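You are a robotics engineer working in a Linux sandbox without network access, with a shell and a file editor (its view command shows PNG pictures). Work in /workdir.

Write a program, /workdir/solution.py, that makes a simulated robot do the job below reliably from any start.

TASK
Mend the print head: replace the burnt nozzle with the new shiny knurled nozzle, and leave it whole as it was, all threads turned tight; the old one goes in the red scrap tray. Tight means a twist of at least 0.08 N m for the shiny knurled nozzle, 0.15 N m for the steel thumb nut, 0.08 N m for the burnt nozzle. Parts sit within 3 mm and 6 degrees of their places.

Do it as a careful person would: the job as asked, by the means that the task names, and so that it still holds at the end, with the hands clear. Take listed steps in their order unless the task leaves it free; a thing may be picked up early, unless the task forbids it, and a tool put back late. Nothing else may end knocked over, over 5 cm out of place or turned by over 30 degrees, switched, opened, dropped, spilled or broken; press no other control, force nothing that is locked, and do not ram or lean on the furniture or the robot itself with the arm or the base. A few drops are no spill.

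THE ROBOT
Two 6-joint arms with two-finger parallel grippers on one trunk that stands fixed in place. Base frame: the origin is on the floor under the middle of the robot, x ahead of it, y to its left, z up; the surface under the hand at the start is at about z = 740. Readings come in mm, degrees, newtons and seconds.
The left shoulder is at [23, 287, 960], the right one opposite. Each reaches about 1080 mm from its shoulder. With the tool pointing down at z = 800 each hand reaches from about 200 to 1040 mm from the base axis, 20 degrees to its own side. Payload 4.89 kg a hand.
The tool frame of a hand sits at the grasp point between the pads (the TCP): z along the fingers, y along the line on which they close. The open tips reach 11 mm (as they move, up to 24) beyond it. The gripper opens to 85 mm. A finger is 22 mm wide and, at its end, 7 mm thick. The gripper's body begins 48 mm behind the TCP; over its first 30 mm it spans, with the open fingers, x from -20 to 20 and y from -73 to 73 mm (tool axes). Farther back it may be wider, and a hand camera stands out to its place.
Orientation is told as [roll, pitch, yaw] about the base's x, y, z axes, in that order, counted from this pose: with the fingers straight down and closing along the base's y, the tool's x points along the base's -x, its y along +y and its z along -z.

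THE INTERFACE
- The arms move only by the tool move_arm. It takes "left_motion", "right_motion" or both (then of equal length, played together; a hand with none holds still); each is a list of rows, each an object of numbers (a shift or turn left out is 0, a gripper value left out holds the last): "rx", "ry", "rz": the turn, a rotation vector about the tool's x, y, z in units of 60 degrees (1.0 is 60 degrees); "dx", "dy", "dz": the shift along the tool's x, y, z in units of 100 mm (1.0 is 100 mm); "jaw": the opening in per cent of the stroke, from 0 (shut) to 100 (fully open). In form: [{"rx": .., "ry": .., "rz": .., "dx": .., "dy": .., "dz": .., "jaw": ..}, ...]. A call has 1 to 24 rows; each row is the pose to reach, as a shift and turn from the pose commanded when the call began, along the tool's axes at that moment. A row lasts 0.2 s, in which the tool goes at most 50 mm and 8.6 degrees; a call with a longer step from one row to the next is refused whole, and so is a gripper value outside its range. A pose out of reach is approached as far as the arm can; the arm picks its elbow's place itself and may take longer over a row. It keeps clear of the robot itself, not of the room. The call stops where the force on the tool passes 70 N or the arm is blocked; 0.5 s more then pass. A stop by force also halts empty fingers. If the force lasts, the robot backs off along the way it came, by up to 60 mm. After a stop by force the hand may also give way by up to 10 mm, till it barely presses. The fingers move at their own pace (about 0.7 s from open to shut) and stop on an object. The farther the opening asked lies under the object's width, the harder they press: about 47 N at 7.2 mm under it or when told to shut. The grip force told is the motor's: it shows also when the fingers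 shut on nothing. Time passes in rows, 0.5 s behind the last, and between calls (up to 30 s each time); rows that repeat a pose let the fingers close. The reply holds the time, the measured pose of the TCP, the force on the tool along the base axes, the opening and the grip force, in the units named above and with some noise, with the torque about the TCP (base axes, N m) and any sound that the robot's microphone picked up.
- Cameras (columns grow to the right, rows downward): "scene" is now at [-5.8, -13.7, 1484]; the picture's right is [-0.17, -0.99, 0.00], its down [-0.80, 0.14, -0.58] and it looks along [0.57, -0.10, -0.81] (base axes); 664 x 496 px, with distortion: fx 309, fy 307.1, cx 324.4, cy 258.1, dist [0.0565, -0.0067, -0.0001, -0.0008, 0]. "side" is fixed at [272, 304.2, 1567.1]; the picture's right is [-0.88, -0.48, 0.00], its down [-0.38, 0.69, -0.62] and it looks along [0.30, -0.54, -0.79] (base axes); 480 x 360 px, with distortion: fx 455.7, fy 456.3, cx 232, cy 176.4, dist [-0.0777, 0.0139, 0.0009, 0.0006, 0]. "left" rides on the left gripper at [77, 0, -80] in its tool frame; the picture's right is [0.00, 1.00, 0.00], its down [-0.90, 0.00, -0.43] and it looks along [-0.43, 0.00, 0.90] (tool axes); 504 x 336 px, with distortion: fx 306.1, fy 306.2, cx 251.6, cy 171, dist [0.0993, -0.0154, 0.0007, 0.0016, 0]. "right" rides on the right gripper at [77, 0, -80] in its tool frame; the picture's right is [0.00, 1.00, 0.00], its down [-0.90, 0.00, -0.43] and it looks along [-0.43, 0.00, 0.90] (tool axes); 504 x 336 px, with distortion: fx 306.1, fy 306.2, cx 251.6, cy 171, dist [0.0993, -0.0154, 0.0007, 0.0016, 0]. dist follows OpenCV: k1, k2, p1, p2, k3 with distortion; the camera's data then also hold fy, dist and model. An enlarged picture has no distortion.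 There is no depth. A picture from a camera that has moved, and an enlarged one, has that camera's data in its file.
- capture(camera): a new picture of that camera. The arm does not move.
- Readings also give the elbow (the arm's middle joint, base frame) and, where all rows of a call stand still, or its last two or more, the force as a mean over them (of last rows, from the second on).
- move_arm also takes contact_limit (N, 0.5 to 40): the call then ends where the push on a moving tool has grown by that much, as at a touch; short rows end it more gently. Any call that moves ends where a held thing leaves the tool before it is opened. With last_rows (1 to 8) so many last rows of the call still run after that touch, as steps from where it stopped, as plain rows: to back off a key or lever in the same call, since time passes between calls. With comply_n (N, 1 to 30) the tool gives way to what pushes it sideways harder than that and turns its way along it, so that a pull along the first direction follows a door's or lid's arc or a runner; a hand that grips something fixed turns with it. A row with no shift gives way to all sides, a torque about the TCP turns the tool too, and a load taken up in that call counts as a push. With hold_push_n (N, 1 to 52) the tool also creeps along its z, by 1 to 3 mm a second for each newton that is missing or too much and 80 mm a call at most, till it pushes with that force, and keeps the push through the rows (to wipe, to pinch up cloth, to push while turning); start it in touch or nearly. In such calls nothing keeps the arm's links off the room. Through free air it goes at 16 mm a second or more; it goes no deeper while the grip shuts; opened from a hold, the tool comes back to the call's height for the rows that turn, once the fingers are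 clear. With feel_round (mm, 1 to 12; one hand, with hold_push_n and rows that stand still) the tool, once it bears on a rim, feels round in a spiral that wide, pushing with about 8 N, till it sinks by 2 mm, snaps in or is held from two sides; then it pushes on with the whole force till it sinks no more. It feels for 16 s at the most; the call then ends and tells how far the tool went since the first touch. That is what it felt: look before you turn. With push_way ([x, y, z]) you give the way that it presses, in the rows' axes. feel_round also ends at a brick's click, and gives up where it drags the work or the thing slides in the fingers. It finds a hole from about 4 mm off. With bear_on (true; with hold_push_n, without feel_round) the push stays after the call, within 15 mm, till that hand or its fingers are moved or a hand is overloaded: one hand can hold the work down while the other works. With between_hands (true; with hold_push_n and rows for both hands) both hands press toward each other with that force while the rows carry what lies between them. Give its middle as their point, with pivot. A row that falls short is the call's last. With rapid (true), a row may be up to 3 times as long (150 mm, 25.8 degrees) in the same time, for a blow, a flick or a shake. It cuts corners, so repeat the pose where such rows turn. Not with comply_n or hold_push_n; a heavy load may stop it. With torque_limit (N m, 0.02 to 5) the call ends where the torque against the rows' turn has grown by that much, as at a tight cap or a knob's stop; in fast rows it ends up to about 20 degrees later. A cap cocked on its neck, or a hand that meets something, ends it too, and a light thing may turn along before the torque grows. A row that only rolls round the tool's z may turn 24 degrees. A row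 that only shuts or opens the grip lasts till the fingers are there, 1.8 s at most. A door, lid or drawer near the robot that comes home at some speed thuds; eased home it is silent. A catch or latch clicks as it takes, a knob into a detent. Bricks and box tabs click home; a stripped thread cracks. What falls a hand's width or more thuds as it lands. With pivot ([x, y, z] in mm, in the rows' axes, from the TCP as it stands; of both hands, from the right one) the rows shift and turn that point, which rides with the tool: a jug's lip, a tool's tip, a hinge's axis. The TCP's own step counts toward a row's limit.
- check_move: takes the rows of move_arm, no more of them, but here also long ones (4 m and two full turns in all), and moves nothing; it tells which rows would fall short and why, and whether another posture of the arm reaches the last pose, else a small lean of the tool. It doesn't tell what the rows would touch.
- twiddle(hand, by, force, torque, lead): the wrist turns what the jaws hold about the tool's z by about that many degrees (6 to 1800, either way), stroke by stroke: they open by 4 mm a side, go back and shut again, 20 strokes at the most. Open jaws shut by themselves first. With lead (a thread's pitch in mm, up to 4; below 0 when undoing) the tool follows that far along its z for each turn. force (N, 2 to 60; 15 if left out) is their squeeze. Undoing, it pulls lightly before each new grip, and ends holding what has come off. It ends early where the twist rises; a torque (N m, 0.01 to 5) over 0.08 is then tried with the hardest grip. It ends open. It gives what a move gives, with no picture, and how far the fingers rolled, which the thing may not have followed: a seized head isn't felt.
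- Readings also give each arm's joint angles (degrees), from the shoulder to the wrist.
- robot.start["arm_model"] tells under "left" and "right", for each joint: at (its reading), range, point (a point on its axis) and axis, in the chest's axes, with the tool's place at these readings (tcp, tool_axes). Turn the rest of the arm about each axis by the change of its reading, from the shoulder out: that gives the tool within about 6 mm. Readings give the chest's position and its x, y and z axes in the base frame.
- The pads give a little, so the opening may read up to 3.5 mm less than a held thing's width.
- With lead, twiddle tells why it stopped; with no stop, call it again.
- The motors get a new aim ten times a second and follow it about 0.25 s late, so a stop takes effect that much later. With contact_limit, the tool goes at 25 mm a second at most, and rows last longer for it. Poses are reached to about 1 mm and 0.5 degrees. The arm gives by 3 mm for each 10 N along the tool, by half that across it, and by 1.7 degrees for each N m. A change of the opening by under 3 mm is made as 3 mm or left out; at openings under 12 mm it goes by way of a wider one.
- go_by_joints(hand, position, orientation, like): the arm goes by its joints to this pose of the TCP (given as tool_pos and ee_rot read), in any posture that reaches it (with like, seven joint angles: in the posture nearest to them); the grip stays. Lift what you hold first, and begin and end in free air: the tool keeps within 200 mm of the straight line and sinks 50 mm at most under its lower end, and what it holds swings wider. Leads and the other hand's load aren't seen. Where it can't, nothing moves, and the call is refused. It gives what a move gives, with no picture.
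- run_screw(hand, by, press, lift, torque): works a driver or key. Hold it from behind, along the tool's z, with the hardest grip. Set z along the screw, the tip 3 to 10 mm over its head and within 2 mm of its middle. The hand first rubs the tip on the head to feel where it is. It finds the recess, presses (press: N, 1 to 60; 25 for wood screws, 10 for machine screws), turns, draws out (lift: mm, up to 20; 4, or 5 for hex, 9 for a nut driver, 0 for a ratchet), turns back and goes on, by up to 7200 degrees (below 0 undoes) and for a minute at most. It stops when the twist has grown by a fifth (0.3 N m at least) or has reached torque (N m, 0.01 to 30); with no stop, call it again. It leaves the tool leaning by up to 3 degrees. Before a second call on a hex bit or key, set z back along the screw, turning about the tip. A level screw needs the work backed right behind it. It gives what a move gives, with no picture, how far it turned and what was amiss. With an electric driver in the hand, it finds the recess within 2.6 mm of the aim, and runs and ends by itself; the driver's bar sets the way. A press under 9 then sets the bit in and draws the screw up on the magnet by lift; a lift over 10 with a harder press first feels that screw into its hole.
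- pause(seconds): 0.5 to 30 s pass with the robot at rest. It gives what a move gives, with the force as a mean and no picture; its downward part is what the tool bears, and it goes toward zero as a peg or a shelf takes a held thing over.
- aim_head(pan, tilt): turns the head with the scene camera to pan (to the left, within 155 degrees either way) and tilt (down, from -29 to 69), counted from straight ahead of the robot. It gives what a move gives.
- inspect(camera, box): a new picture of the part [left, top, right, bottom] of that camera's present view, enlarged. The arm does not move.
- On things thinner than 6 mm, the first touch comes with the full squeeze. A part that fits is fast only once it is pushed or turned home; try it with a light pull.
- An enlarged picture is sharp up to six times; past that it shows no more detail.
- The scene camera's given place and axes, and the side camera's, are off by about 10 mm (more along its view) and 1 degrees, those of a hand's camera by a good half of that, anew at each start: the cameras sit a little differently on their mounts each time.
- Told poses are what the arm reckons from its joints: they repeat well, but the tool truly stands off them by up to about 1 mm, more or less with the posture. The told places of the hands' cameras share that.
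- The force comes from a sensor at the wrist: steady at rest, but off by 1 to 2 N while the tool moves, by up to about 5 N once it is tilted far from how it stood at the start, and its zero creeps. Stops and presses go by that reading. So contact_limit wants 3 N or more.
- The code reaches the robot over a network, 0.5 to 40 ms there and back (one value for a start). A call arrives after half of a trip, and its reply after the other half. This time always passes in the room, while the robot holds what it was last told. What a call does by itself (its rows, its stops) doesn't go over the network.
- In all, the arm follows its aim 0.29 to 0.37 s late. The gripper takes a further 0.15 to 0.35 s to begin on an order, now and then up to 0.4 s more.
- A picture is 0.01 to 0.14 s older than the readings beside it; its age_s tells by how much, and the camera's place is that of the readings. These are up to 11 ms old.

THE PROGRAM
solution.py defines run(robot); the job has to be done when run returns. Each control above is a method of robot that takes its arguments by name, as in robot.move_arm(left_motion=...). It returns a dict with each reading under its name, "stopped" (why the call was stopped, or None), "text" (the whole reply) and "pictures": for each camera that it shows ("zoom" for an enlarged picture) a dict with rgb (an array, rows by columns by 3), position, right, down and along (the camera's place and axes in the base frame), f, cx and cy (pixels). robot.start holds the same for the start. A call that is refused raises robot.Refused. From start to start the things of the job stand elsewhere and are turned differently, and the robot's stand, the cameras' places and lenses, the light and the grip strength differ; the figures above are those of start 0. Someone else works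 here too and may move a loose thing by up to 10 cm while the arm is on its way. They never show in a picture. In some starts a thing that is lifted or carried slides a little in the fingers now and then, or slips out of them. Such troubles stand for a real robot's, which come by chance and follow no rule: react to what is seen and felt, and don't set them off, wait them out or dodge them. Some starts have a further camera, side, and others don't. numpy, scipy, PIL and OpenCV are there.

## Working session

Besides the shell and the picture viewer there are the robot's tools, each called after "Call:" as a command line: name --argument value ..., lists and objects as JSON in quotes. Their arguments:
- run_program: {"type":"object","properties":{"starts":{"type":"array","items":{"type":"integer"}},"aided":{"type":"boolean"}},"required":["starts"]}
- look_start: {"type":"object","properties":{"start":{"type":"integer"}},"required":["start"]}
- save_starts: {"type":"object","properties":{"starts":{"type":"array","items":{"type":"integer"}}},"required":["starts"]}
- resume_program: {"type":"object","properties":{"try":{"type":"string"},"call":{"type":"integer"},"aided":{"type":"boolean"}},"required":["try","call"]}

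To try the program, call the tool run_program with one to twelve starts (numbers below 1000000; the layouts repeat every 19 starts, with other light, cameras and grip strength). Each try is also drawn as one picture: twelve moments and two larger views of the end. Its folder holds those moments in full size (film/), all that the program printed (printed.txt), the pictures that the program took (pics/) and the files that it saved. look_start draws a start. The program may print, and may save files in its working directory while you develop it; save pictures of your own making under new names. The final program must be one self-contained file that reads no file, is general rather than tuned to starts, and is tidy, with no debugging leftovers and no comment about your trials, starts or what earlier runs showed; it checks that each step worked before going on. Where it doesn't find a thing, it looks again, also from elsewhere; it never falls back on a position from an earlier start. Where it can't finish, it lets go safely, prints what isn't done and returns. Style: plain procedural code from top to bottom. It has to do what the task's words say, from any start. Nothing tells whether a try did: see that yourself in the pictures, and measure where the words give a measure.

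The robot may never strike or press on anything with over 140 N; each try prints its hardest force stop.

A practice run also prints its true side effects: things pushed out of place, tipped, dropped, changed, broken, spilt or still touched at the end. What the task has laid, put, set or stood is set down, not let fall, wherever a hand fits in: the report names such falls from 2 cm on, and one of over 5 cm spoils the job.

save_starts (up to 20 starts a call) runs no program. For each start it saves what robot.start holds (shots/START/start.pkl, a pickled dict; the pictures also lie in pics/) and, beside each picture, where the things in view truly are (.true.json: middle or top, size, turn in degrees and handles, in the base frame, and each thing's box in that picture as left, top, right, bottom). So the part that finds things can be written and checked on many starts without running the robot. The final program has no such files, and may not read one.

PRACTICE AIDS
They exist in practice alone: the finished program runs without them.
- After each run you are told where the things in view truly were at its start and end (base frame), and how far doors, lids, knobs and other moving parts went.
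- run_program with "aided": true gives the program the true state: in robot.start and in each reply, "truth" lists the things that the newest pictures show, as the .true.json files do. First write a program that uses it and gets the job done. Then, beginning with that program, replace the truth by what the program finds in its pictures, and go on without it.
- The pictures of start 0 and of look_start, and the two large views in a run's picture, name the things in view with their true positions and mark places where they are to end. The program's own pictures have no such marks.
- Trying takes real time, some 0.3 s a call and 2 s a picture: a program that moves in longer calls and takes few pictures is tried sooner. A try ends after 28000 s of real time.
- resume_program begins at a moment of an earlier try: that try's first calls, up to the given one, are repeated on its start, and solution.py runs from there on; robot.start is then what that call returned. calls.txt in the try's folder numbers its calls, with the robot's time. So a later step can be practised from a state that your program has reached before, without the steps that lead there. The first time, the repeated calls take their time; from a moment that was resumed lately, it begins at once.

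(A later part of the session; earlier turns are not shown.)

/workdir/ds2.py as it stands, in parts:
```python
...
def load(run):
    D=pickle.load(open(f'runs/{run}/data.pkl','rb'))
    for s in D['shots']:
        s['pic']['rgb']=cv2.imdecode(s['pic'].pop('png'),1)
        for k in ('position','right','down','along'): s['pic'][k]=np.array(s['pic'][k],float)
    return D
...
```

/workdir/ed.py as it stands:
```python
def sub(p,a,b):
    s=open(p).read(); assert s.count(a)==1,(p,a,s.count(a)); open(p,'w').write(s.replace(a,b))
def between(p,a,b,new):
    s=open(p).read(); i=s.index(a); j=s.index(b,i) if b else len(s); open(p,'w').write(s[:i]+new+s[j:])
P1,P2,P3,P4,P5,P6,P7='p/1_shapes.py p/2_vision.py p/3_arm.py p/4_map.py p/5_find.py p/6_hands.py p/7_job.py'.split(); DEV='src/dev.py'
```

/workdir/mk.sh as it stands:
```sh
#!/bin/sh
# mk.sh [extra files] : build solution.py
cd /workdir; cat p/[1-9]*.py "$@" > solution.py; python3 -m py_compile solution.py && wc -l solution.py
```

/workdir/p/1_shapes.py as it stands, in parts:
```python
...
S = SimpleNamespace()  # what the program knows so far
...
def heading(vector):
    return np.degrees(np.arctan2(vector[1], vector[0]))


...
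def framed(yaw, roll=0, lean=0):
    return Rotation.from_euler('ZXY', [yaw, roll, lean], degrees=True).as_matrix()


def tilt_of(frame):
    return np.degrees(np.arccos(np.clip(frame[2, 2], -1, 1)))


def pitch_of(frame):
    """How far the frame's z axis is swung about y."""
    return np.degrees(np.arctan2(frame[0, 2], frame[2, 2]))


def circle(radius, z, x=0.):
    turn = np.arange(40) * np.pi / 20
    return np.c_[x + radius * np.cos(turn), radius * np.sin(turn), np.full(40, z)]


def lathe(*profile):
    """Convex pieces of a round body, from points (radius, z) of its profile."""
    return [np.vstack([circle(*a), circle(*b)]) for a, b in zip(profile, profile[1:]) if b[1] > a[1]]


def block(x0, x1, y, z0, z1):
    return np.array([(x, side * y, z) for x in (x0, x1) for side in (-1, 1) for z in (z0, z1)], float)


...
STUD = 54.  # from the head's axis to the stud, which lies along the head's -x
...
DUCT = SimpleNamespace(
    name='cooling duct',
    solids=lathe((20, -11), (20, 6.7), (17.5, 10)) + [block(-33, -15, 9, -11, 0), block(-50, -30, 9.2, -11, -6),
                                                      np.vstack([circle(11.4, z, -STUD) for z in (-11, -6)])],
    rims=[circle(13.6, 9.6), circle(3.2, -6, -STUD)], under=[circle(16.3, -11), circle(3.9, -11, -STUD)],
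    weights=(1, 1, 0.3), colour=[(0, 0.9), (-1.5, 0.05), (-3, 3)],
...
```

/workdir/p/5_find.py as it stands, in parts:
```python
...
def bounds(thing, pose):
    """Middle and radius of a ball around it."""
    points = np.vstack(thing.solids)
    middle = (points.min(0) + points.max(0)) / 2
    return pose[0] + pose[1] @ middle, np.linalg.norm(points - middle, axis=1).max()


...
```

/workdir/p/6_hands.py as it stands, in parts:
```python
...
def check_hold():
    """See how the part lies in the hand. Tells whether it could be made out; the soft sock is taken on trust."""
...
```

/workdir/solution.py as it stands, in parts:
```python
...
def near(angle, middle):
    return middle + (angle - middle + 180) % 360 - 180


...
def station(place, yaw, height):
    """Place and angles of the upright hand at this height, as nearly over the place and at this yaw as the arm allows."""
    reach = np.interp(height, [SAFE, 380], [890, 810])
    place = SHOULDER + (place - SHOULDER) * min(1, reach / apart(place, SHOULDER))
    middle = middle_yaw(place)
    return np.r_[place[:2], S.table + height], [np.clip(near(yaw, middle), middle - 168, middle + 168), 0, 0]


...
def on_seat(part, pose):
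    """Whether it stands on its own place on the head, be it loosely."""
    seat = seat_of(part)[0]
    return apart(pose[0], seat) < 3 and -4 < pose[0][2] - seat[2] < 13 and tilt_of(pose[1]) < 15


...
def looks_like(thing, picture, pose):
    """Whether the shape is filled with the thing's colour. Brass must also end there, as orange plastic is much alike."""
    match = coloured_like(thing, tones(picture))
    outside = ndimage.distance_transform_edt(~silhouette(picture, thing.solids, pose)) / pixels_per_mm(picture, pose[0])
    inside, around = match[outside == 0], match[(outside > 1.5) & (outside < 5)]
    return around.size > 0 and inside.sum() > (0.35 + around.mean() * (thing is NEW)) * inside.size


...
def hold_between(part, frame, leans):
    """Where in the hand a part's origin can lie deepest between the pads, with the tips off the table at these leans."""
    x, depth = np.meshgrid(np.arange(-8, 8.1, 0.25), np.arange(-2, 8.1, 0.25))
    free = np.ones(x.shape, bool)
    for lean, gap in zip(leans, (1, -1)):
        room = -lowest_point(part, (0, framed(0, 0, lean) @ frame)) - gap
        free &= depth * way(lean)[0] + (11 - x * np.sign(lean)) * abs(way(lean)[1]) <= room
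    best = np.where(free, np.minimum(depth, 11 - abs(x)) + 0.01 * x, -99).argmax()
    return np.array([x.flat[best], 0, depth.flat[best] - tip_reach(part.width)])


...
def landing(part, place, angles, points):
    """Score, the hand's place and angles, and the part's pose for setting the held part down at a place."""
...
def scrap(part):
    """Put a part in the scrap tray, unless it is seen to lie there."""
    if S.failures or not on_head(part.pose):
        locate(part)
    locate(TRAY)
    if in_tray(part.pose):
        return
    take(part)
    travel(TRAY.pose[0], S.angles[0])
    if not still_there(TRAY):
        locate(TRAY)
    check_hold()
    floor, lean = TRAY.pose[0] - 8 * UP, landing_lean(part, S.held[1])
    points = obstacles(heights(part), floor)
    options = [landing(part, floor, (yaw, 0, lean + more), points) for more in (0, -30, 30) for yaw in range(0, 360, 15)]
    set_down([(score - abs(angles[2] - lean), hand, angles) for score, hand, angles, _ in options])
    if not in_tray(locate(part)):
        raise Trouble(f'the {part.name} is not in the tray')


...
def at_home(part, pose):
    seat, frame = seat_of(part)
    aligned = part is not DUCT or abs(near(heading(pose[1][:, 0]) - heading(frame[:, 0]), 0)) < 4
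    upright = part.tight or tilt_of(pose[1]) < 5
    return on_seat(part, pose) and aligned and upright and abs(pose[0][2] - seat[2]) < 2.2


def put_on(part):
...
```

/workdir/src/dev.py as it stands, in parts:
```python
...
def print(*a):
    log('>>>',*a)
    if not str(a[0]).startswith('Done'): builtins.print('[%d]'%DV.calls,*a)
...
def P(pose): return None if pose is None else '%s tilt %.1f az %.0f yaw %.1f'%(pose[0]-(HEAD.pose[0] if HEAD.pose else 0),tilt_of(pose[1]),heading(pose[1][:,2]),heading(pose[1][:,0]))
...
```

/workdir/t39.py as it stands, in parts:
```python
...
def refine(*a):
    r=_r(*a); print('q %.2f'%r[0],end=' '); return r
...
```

View /workdir/m.png

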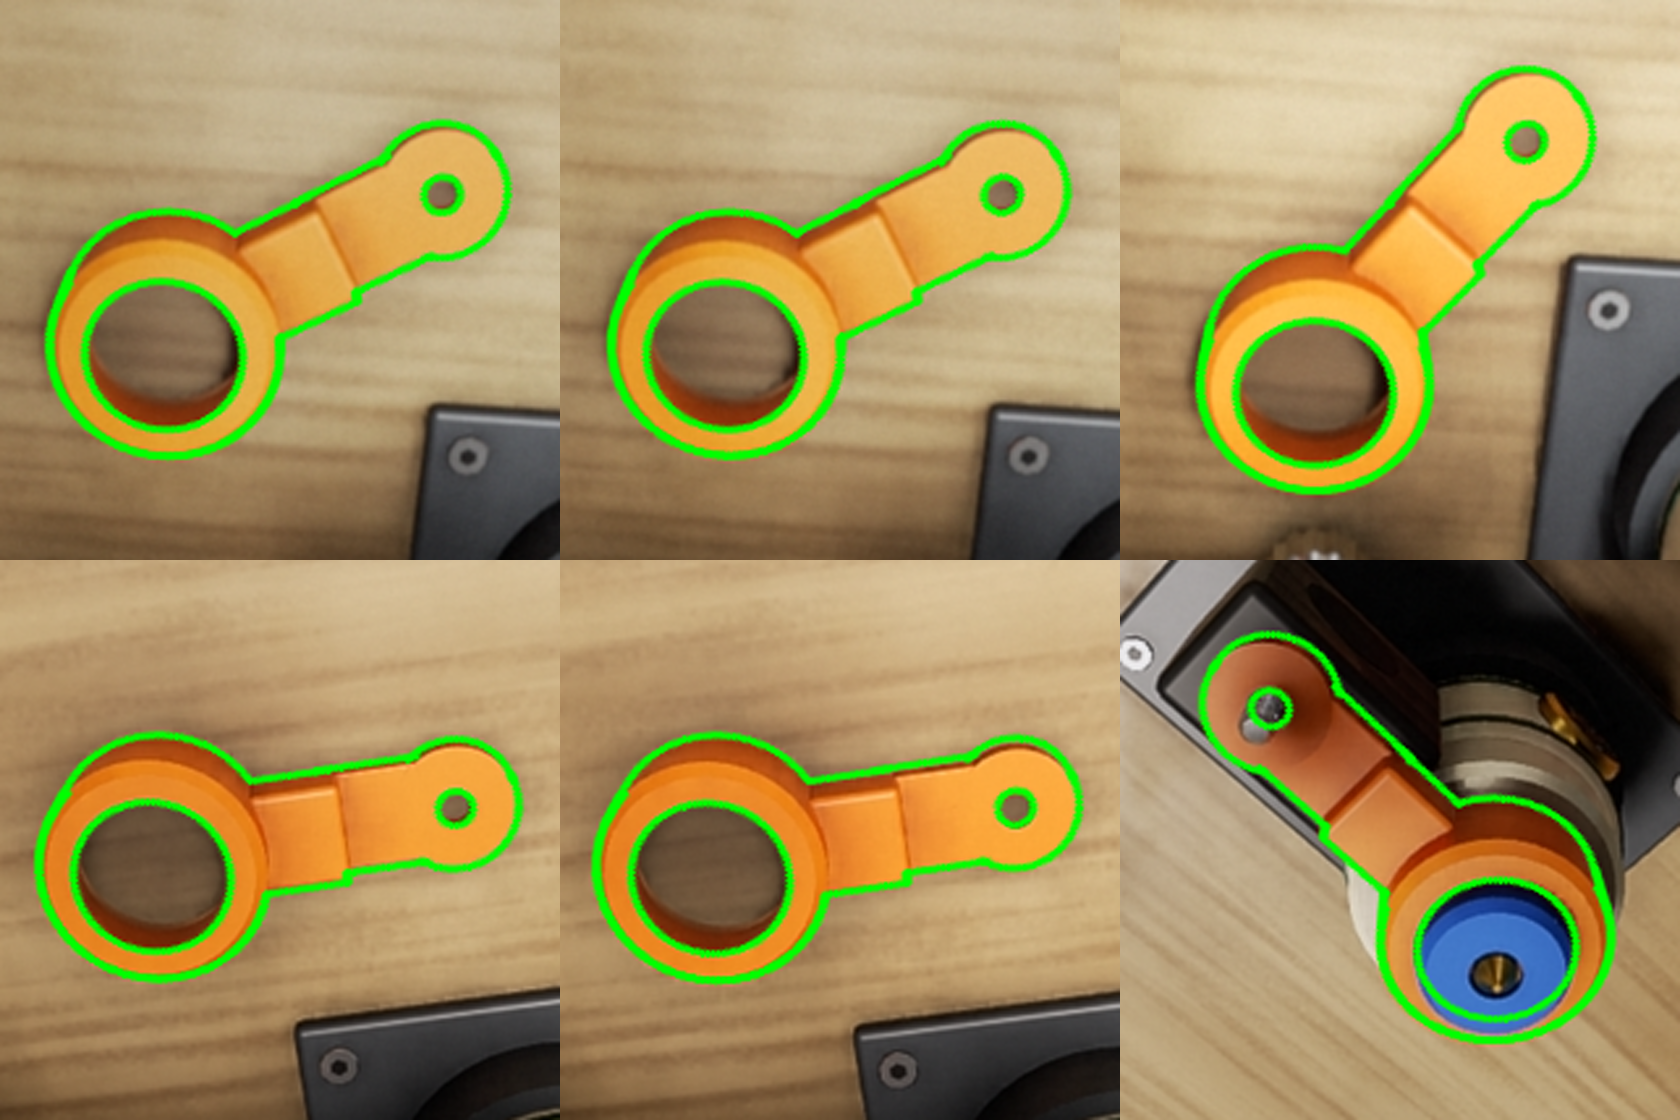

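```bash
cd /workdir && cat > t41.py <<'E'
exec(open("ds2.py").read())
ALL=pickle.load(open('duct.pkl','rb'))
DATA=[d for d in ALL if d['pose'][0][2]>790][::2]+[d for d in ALL if d['pose'][0][2]<790][::6]
print(len(DATA))
from multiprocessing import Pool
_sl=slopes; CA={}
def slopes(picture,shape,scale,blur):
    k=(id(picture),blur)
    if k not in CA: CA[k]=_sl(picture,shape,scale,blur)
    return CA[k]
def model(p):
    r,z1,rt,ri,zi,ax,ay,az,sy,sz,tr,hr=p
    DUCT.solids=lathe((r,-11),(r,z1),(rt,10))+[block(-ax,-15,ay,-11,az),block(-50,-30,sy,-11,sz),np.vstack([circle(tr,z,-STUD) for z in(-11,sz)])]
    DUCT.rims=[circle(ri,zi),circle(hr,sz,-STUD)]
def ev(par,free=False):
    model(par); qs=[];zs=[]
    for d in DATA:
        S.mount_error=d['err']; p=d['pose']; z=d['head'][0][2]+(85 if p[0][2]>790 else 11)
        if 'p0' not in d: d['p0']=refine(d['pics'],DUCT,(np.r_[p[0][:2],z],framed(heading(p[1][:,0]))),[2,2,0,0,0,3])[1]
        q,r=refine(d['pics'],DUCT,d['p0'],[2,2,2,3,3,6] if free else [1,1,0,0,0,2]); qs.append(q); zs.append(r[0][2]-z)
    return (np.mean(qs),np.array(zs)) if free else np.mean(qs)
par=np.array([20,6.7,17.5,13.6,9.6,33,9,0,9.2,-6,11.4,3.2])
t=time.time(); print(ev(par),time.time()-t,ev(par,True),flush=True)
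step=np.array([.3,.8,.6,.4,.6,1,.4,1,.3,.5,.3,.3])
best=ev(par)
with Pool(2) as P:
  for rnd in range(3):
    for i in range(len(par)):
        e=np.eye(len(par))[i]*step[i]
        a,b=P.map(ev,[par+e,par-e])
        if max(a,b)>best+0.0005: par=par+(e if a>b else -e); best=max(a,b)
    print(rnd,par,best,flush=True); step*=0.8
print(ev(par,True))
E
timeout 560 python3 t41.py
```

```text
21
0.412895962198235 3.480647087097168 (np.float64(0.4644127663123464), array([-0.22,  1.24,  1.4 ,  1.02,  1.17,  1.12,  1.85,  2.23,  1.46,  1.16,  1.24,  0.01,  0.86, -1.27, -0.63, -0.48, -0.11,  0.67,  0.78, -0.21,  0.61]))
0 [20.   7.5 17.5 13.2 10.2 34.   9.   0.   9.2 -5.5 11.4  3.2] 0.44908449602811906
1 [19.76  8.14 17.5  13.2  10.2  34.    9.    0.    9.2  -5.5  11.16  3.2 ] 0.4827140420093157
2 [19.76  8.65 17.5  13.2  10.58 34.    9.    0.    9.01 -5.5  11.16  3.2 ] 0.4903328447409969
(np.float64(0.5030289798187115), array([-0.3 ,  0.23,  0.27,  0.08,  0.2 ,  0.01,  0.61,  0.97,  0.24,  0.44,  0.18, -0.51,  0.54, -1.01, -0.55, -0.55, -0.69, -0.07,  0.14, -0.1 , -0.38]))
```

```bash
cd /workdir && cat > t42.py <<'E'
exec(open("ds2.py").read())
import os
def model(p):
    r,z1,rt,zt,ri,zi,ax,ay,az,sy,sz,tr,hr=p
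    DUCT.solids=lathe((r,-11),(r,z1),(rt,zt))+[block(-ax,-15,ay,-11,az),block(-50,-30,sy,-11,sz),np.vstack([circle(tr,z,-STUD) for z in(-11,sz)])]
    DUCT.rims=[circle(ri,zi),circle(hr,sz,-STUD)]
A=[20,6.7,17.5,10,13.6,9.6,33,9,0,9.2,-6,11.4,3.2]
B=[19.8,8.5,17.5,10.4,13.2,10.4,34,9,0,9,-5.5,11.2,3.2]
SH=[]
for run in sorted(os.listdir('runs')):
    if run[:3] not in('039',) or not os.path.exists(f'runs/{run}/data.pkl'): continue
    D=load(run); sh=D['shots']; s0=sh[0]
    mount={k:s0['pic'][k]@s0['R'] for k in('right','down','along')}; mount['position']=(s0['pic']['position']-s0['tcp'])@s0['R']
    for s in sh:
        if s['tag']=='lower_onto_seat:cooling duct check_hold': SH.append((s,mount))
for M in(A,B):
    model(M); R=[]
    for s,mount in SH:
        S.mount=mount; S.mount_error=s['err']; S.part=DUCT; S.held=s['held']; holding=lambda:True; close_up=lambda *a:s['pic']
        tcp=lambda:s['tcp']; hand_frame=lambda:s['R']
        q,p=refine([{**s['pic'],**mount}],DUCT,S.held,[1.5,.5,1,1,3,3])
        check_hold(); R.append([q,*(p[0]-s['held'][0]),*(S.held[0]-s['held'][0]),pitch_of(S.held[1]),heading(S.held[1][:,0])])
    print(np.array(R))
ALL=pickle.load(open('duct.pkl','rb'))[::3]
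for M in (A,B):
    model(M); R=[]
    for d in ALL:
        S.mount_error=d['err']; q,r=refine(d['pics'],DUCT,d['pose'],[2,2,2,3,3,6]); R.append([q,r[0][2]-d['head'][0][2]-(85 if r[0][2]>790 else 11),tilt_of(r[1]),*(bounds(DUCT,r)[0]-d['truth']['centre'])[:2]])
    print(np.mean(R,0),np.std(R,0),np.abs(R).max(0))
E
timeout 560 python3 t42.py
```

```text
[[ 0.54  0.89 -0.06 -2.68  0.   -0.06 -1.44 -1.66  0.22]
 [ 0.59  0.11 -0.05 -0.36  0.    0.    0.   -1.51  0.17]
 [ 0.6  -0.64 -0.06  0.03  0.    0.    0.    0.14  0.06]
 [ 0.6  -0.15 -0.12 -0.07  0.    0.    0.   -1.17 -0.43]
 [ 0.59  0.39 -0.08 -0.23  0.    0.    0.    4.62 -0.64]
 [ 0.54  0.81 -0.11 -0.6   0.    0.    0.   11.2  -0.89]
 [ 0.54  0.54  0.05 -1.5   0.    0.    0.   -1.33  0.18]
 [ 0.59 -0.03 -0.03 -0.55  0.    0.    0.   -1.21  0.76]
 [ 0.6  -0.34  0.04 -0.12  0.    0.    0.   -1.42  0.15]
 [ 0.61 -0.61  0.08 -1.65  0.    0.12 -2.5  -1.58 -0.11]
 [ 0.59  0.26 -0.05 -1.14  0.    0.    0.   -1.84 -0.66]]
[[ 0.46  1.06  0.32 -3.78  0.    0.33 -2.3   1.4   0.22]
 [ 0.53  0.04 -0.06 -1.47  0.   -0.06 -1.42 -1.22  0.21]
 [ 0.58 -0.86 -0.16 -0.6  -0.   -0.13 -1.68 -0.07 -0.14]
 [ 0.54 -0.24 -0.07 -1.03 -0.   -0.06 -1.34 -0.56 -0.5 ]
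 [ 0.56  0.3  -0.07 -1.22  0.    0.    0.    4.14 -0.64]
 [ 0.53  0.67 -0.12 -1.16  0.    0.    0.   10.61 -0.9 ]
 [ 0.48  0.44  0.16 -2.52 -0.    0.15 -1.98 -0.59  0.2 ]
 [ 0.54 -0.2   0.03 -1.35  0.    0.03 -1.58 -1.04  0.7 ]
 [ 0.54 -0.26  0.23 -1.08 -0.    0.25 -1.44  0.55  0.28]
 [ 0.54 -0.57  0.16 -2.53  0.    0.2  -3.33  0.57 -0.1 ]
 [ 0.53  0.25 -0.04 -2.11  0.   -0.03 -1.8  -0.45 -0.73]]
[ 0.48  0.42  1.67 -0.34 -0.16] [0.04 0.78 0.99 0.43 0.41] [0.58 1.87 4.79 1.   0.93]
[ 0.51 -0.12  1.3  -0.23 -0.26] [0.04 0.48 0.57 0.39 0.44] [0.58 0.99 2.78 0.91 1.05]
```

```bash
cd /workdir && python3 - <<'E'
from ed import *
sub(P7,"""    aligned = part is not DUCT or abs(near(heading(pose[1][:, 0]) - heading(frame[:, 0]), 0)) < 4
    upright = part.tight or tilt_of(pose[1]) < 5
    return on_seat(part, pose) and aligned and upright and abs(pose[0][2] - seat[2]) < 2.2
""","""    aligned = part is not DUCT or abs(near(heading(pose[1][:, 0]) - heading(frame[:, 0]), 0)) < 4
    upright = part.tight or tilt_of(pose[1]) < 5
    down = abs(pose[0][2] - seat[2]) < (4 if part is DUCT else 2.2)
    return on_seat(part, pose) and aligned and upright and down
""")
E
awk 'length>120{print FILENAME": "FNR": "length}' p/*.py; python3 -m pyflakes --version 2>&1 | head -1; ./mk.sh; python3 - <<'E'
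import re,ast
s=open('/workdir/solution.py').read()
for n in ast.parse(s).body:
    if isinstance(n,ast.FunctionDef) and len(re.findall(r'\b'+n.name+r'\b',s))<2: print('unused',n.name)
    if isinstance(n,ast.Assign) and isinstance(n.targets[0],ast.Name) and len(re.findall(r'\b'+n.targets[0].id+r'\b',s))<2: print('unused',n.targets[0].id)
E
for r in runs/039_*; do echo $r; grep -c "" $r/log.txt; grep -h "proof" $r/log.txt | awk '{printf "%s ",$4}'; echo; grep -h "crack\|thud" $r/log.txt; grep -h "release" $r/log.txt | cut -c1-100 | grep -v "sock\|duct"; done
```

```text
p/3_arm.py: 85: 122
p/5_find.py: 138: 122
p/6_hands.py: 31: 121
p/7_job.py: 35: 121
python3.13: No module named pyflakes
1308 solution.py
unused run
runs/039_start57
105
0.02 0.14 0.26 0.28 
[71 301] release thumb nut low -0.2 at [101.6   19.71 -79.09]
[155 585] release burnt nozzle low 5.0 at [-101.88   -6.94  -68.98]
[211 700] release new nozzle low 1.3 at [  -2.02 -134.18  -85.84]
[241 750] release new nozzle low 78.7 at [0.75 0.52 4.68]
[358 1072] release thumb nut low 85.4 at [-0.03 -0.18  6.69]
runs/039_start59
101
0.01 0.22 0.37 
[71 307] release thumb nut low 0.7 at [ 90.24  48.31 -78.26]
[155 596] release burnt nozzle low 4.2 at [-117.09   29.53  -69.77]
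[189 656] release new nozzle low 79.4 at [0.76 1.53 5.38]
[331 1034] release thumb nut low 86.5 at [0.15 0.4  7.55]
runs/039_start60
91
-0.02 0.13 0.33 
[71 296] release thumb nut low 0.0 at [-90.03  20.25 -78.95]
[155 578] release burnt nozzle low 4.9 at [ 17.62  92.37 -69.07]
[188 635] release new nozzle low 78.7 at [ 0.02 -0.48  4.73]
[303 954] release thumb nut low 84.5 at [0.08 0.6  5.52]
runs/039_start61
95
0.0 0.14 0.29 
[70 299] release thumb nut low -0.1 at [ 89.5   -4.01 -79.03]
[154 592] release burnt nozzle low 5.4 at [-101.38   15.51  -68.6 ]
[187 644] release new nozzle low 77.5 at [-0.45 -0.17  3.56]
[313 999] release thumb nut low 83.9 at [-0.13  0.18  4.96]
runs/039_start62
113
0.05 0.18 0.27 0.49 
[71 321] release thumb nut low -3.0 at [ 28.2  151.56 -81.89]
[153 605] release burnt nozzle low 4.3 at [-90.06  44.99 -69.73]
[194 682] release new nozzle low 1.4 at [ 90.25 -30.25 -85.7 ]
[225 742] release new nozzle low 78.6 at [0.28 0.45 4.61]
[379 1163] release thumb nut low 85.0 at [ 0.02 -0.28  6.07]
runs/039_start64
107
0.02 0.18 0.31 
[71 310] release thumb nut low 1.0 at [-89.66  19.99 -77.99]
[156 612] release burnt nozzle low 3.8 at [ 97.4   -6.5  -70.17]
[214 728] release new nozzle low 2.6 at [-127.76   14.33  -84.54]
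[243 778] release new nozzle low 78.2 at [ 0.   -0.14  4.21]
[357 1104] release thumb nut low 84.8 at [ 0.12 -0.05  5.92]
runs/039_start65
100
0.0 0.17 0.32 
[70 308] release thumb nut low 0.4 at [ 89.39  20.2  -78.52]
[155 604] release burnt nozzle low 4.1 at [-88.92   5.55 -69.86]
[189 664] release new nozzle low 78.8 at [0.42 0.82 4.79]
[337 1054] release thumb nut low 84.6 at [0.1  0.53 5.7 ]
runs/039_start66
109
-0.01 0.14 0.22 
[71 303] release thumb nut low -0.0 at [ 89.91  -4.13 -78.98]
[157 607] release burnt nozzle low 4.9 at [-123.89   11.32  -69.05]
[190 670] release new nozzle low 1.1 at [-49.78  98.24 -85.97]
[220 719] release new nozzle low 78.2 at [0.11 1.09 4.18]
[368 1114] release thumb nut low 85.5 at [-0.24 -0.47  6.66]
```

```bash
cd /workdir && python3 - <<'E'
from ed import *
sub(P3,'"""Place and angles of the upright hand at this height, as nearly over the place and at this yaw as the arm allows."""','"""Place and angles of the upright hand at this height, as near to this place and yaw as the arm allows."""')
sub(P5,'"""Whether the shape is filled with the thing\'s colour. Brass must also end there, as orange plastic is much alike."""','"""Whether the shape is filled with the thing\'s colour. Brass must also end there, as it is much like orange."""')
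sub(P6,'"""Where in the hand a part\'s origin can lie deepest between the pads, with the tips off the table at these leans."""','"""Where a part\'s origin can lie deepest between the pads, with the tips off the table at these leans."""')
sub(P7,"""    options = [landing(part, floor, (yaw, 0, lean + more), points) for more in (0, -30, 30) for yaw in range(0, 360, 15)]
""","""    options = [landing(part, floor, (yaw, 0, lean + more), points)
               for more in (0, -30, 30) for yaw in range(0, 360, 15)]
""")
E
awk 'length>120{print FILENAME": "FNR": "length}' p/*.py; ./mk.sh; rm -rf p_bak40; cp -r p p_bak40; md5sum solution.py
```

```text
1309 solution.py
abc225a02909b917a7b6b57cb04f20e1  solution.py
```

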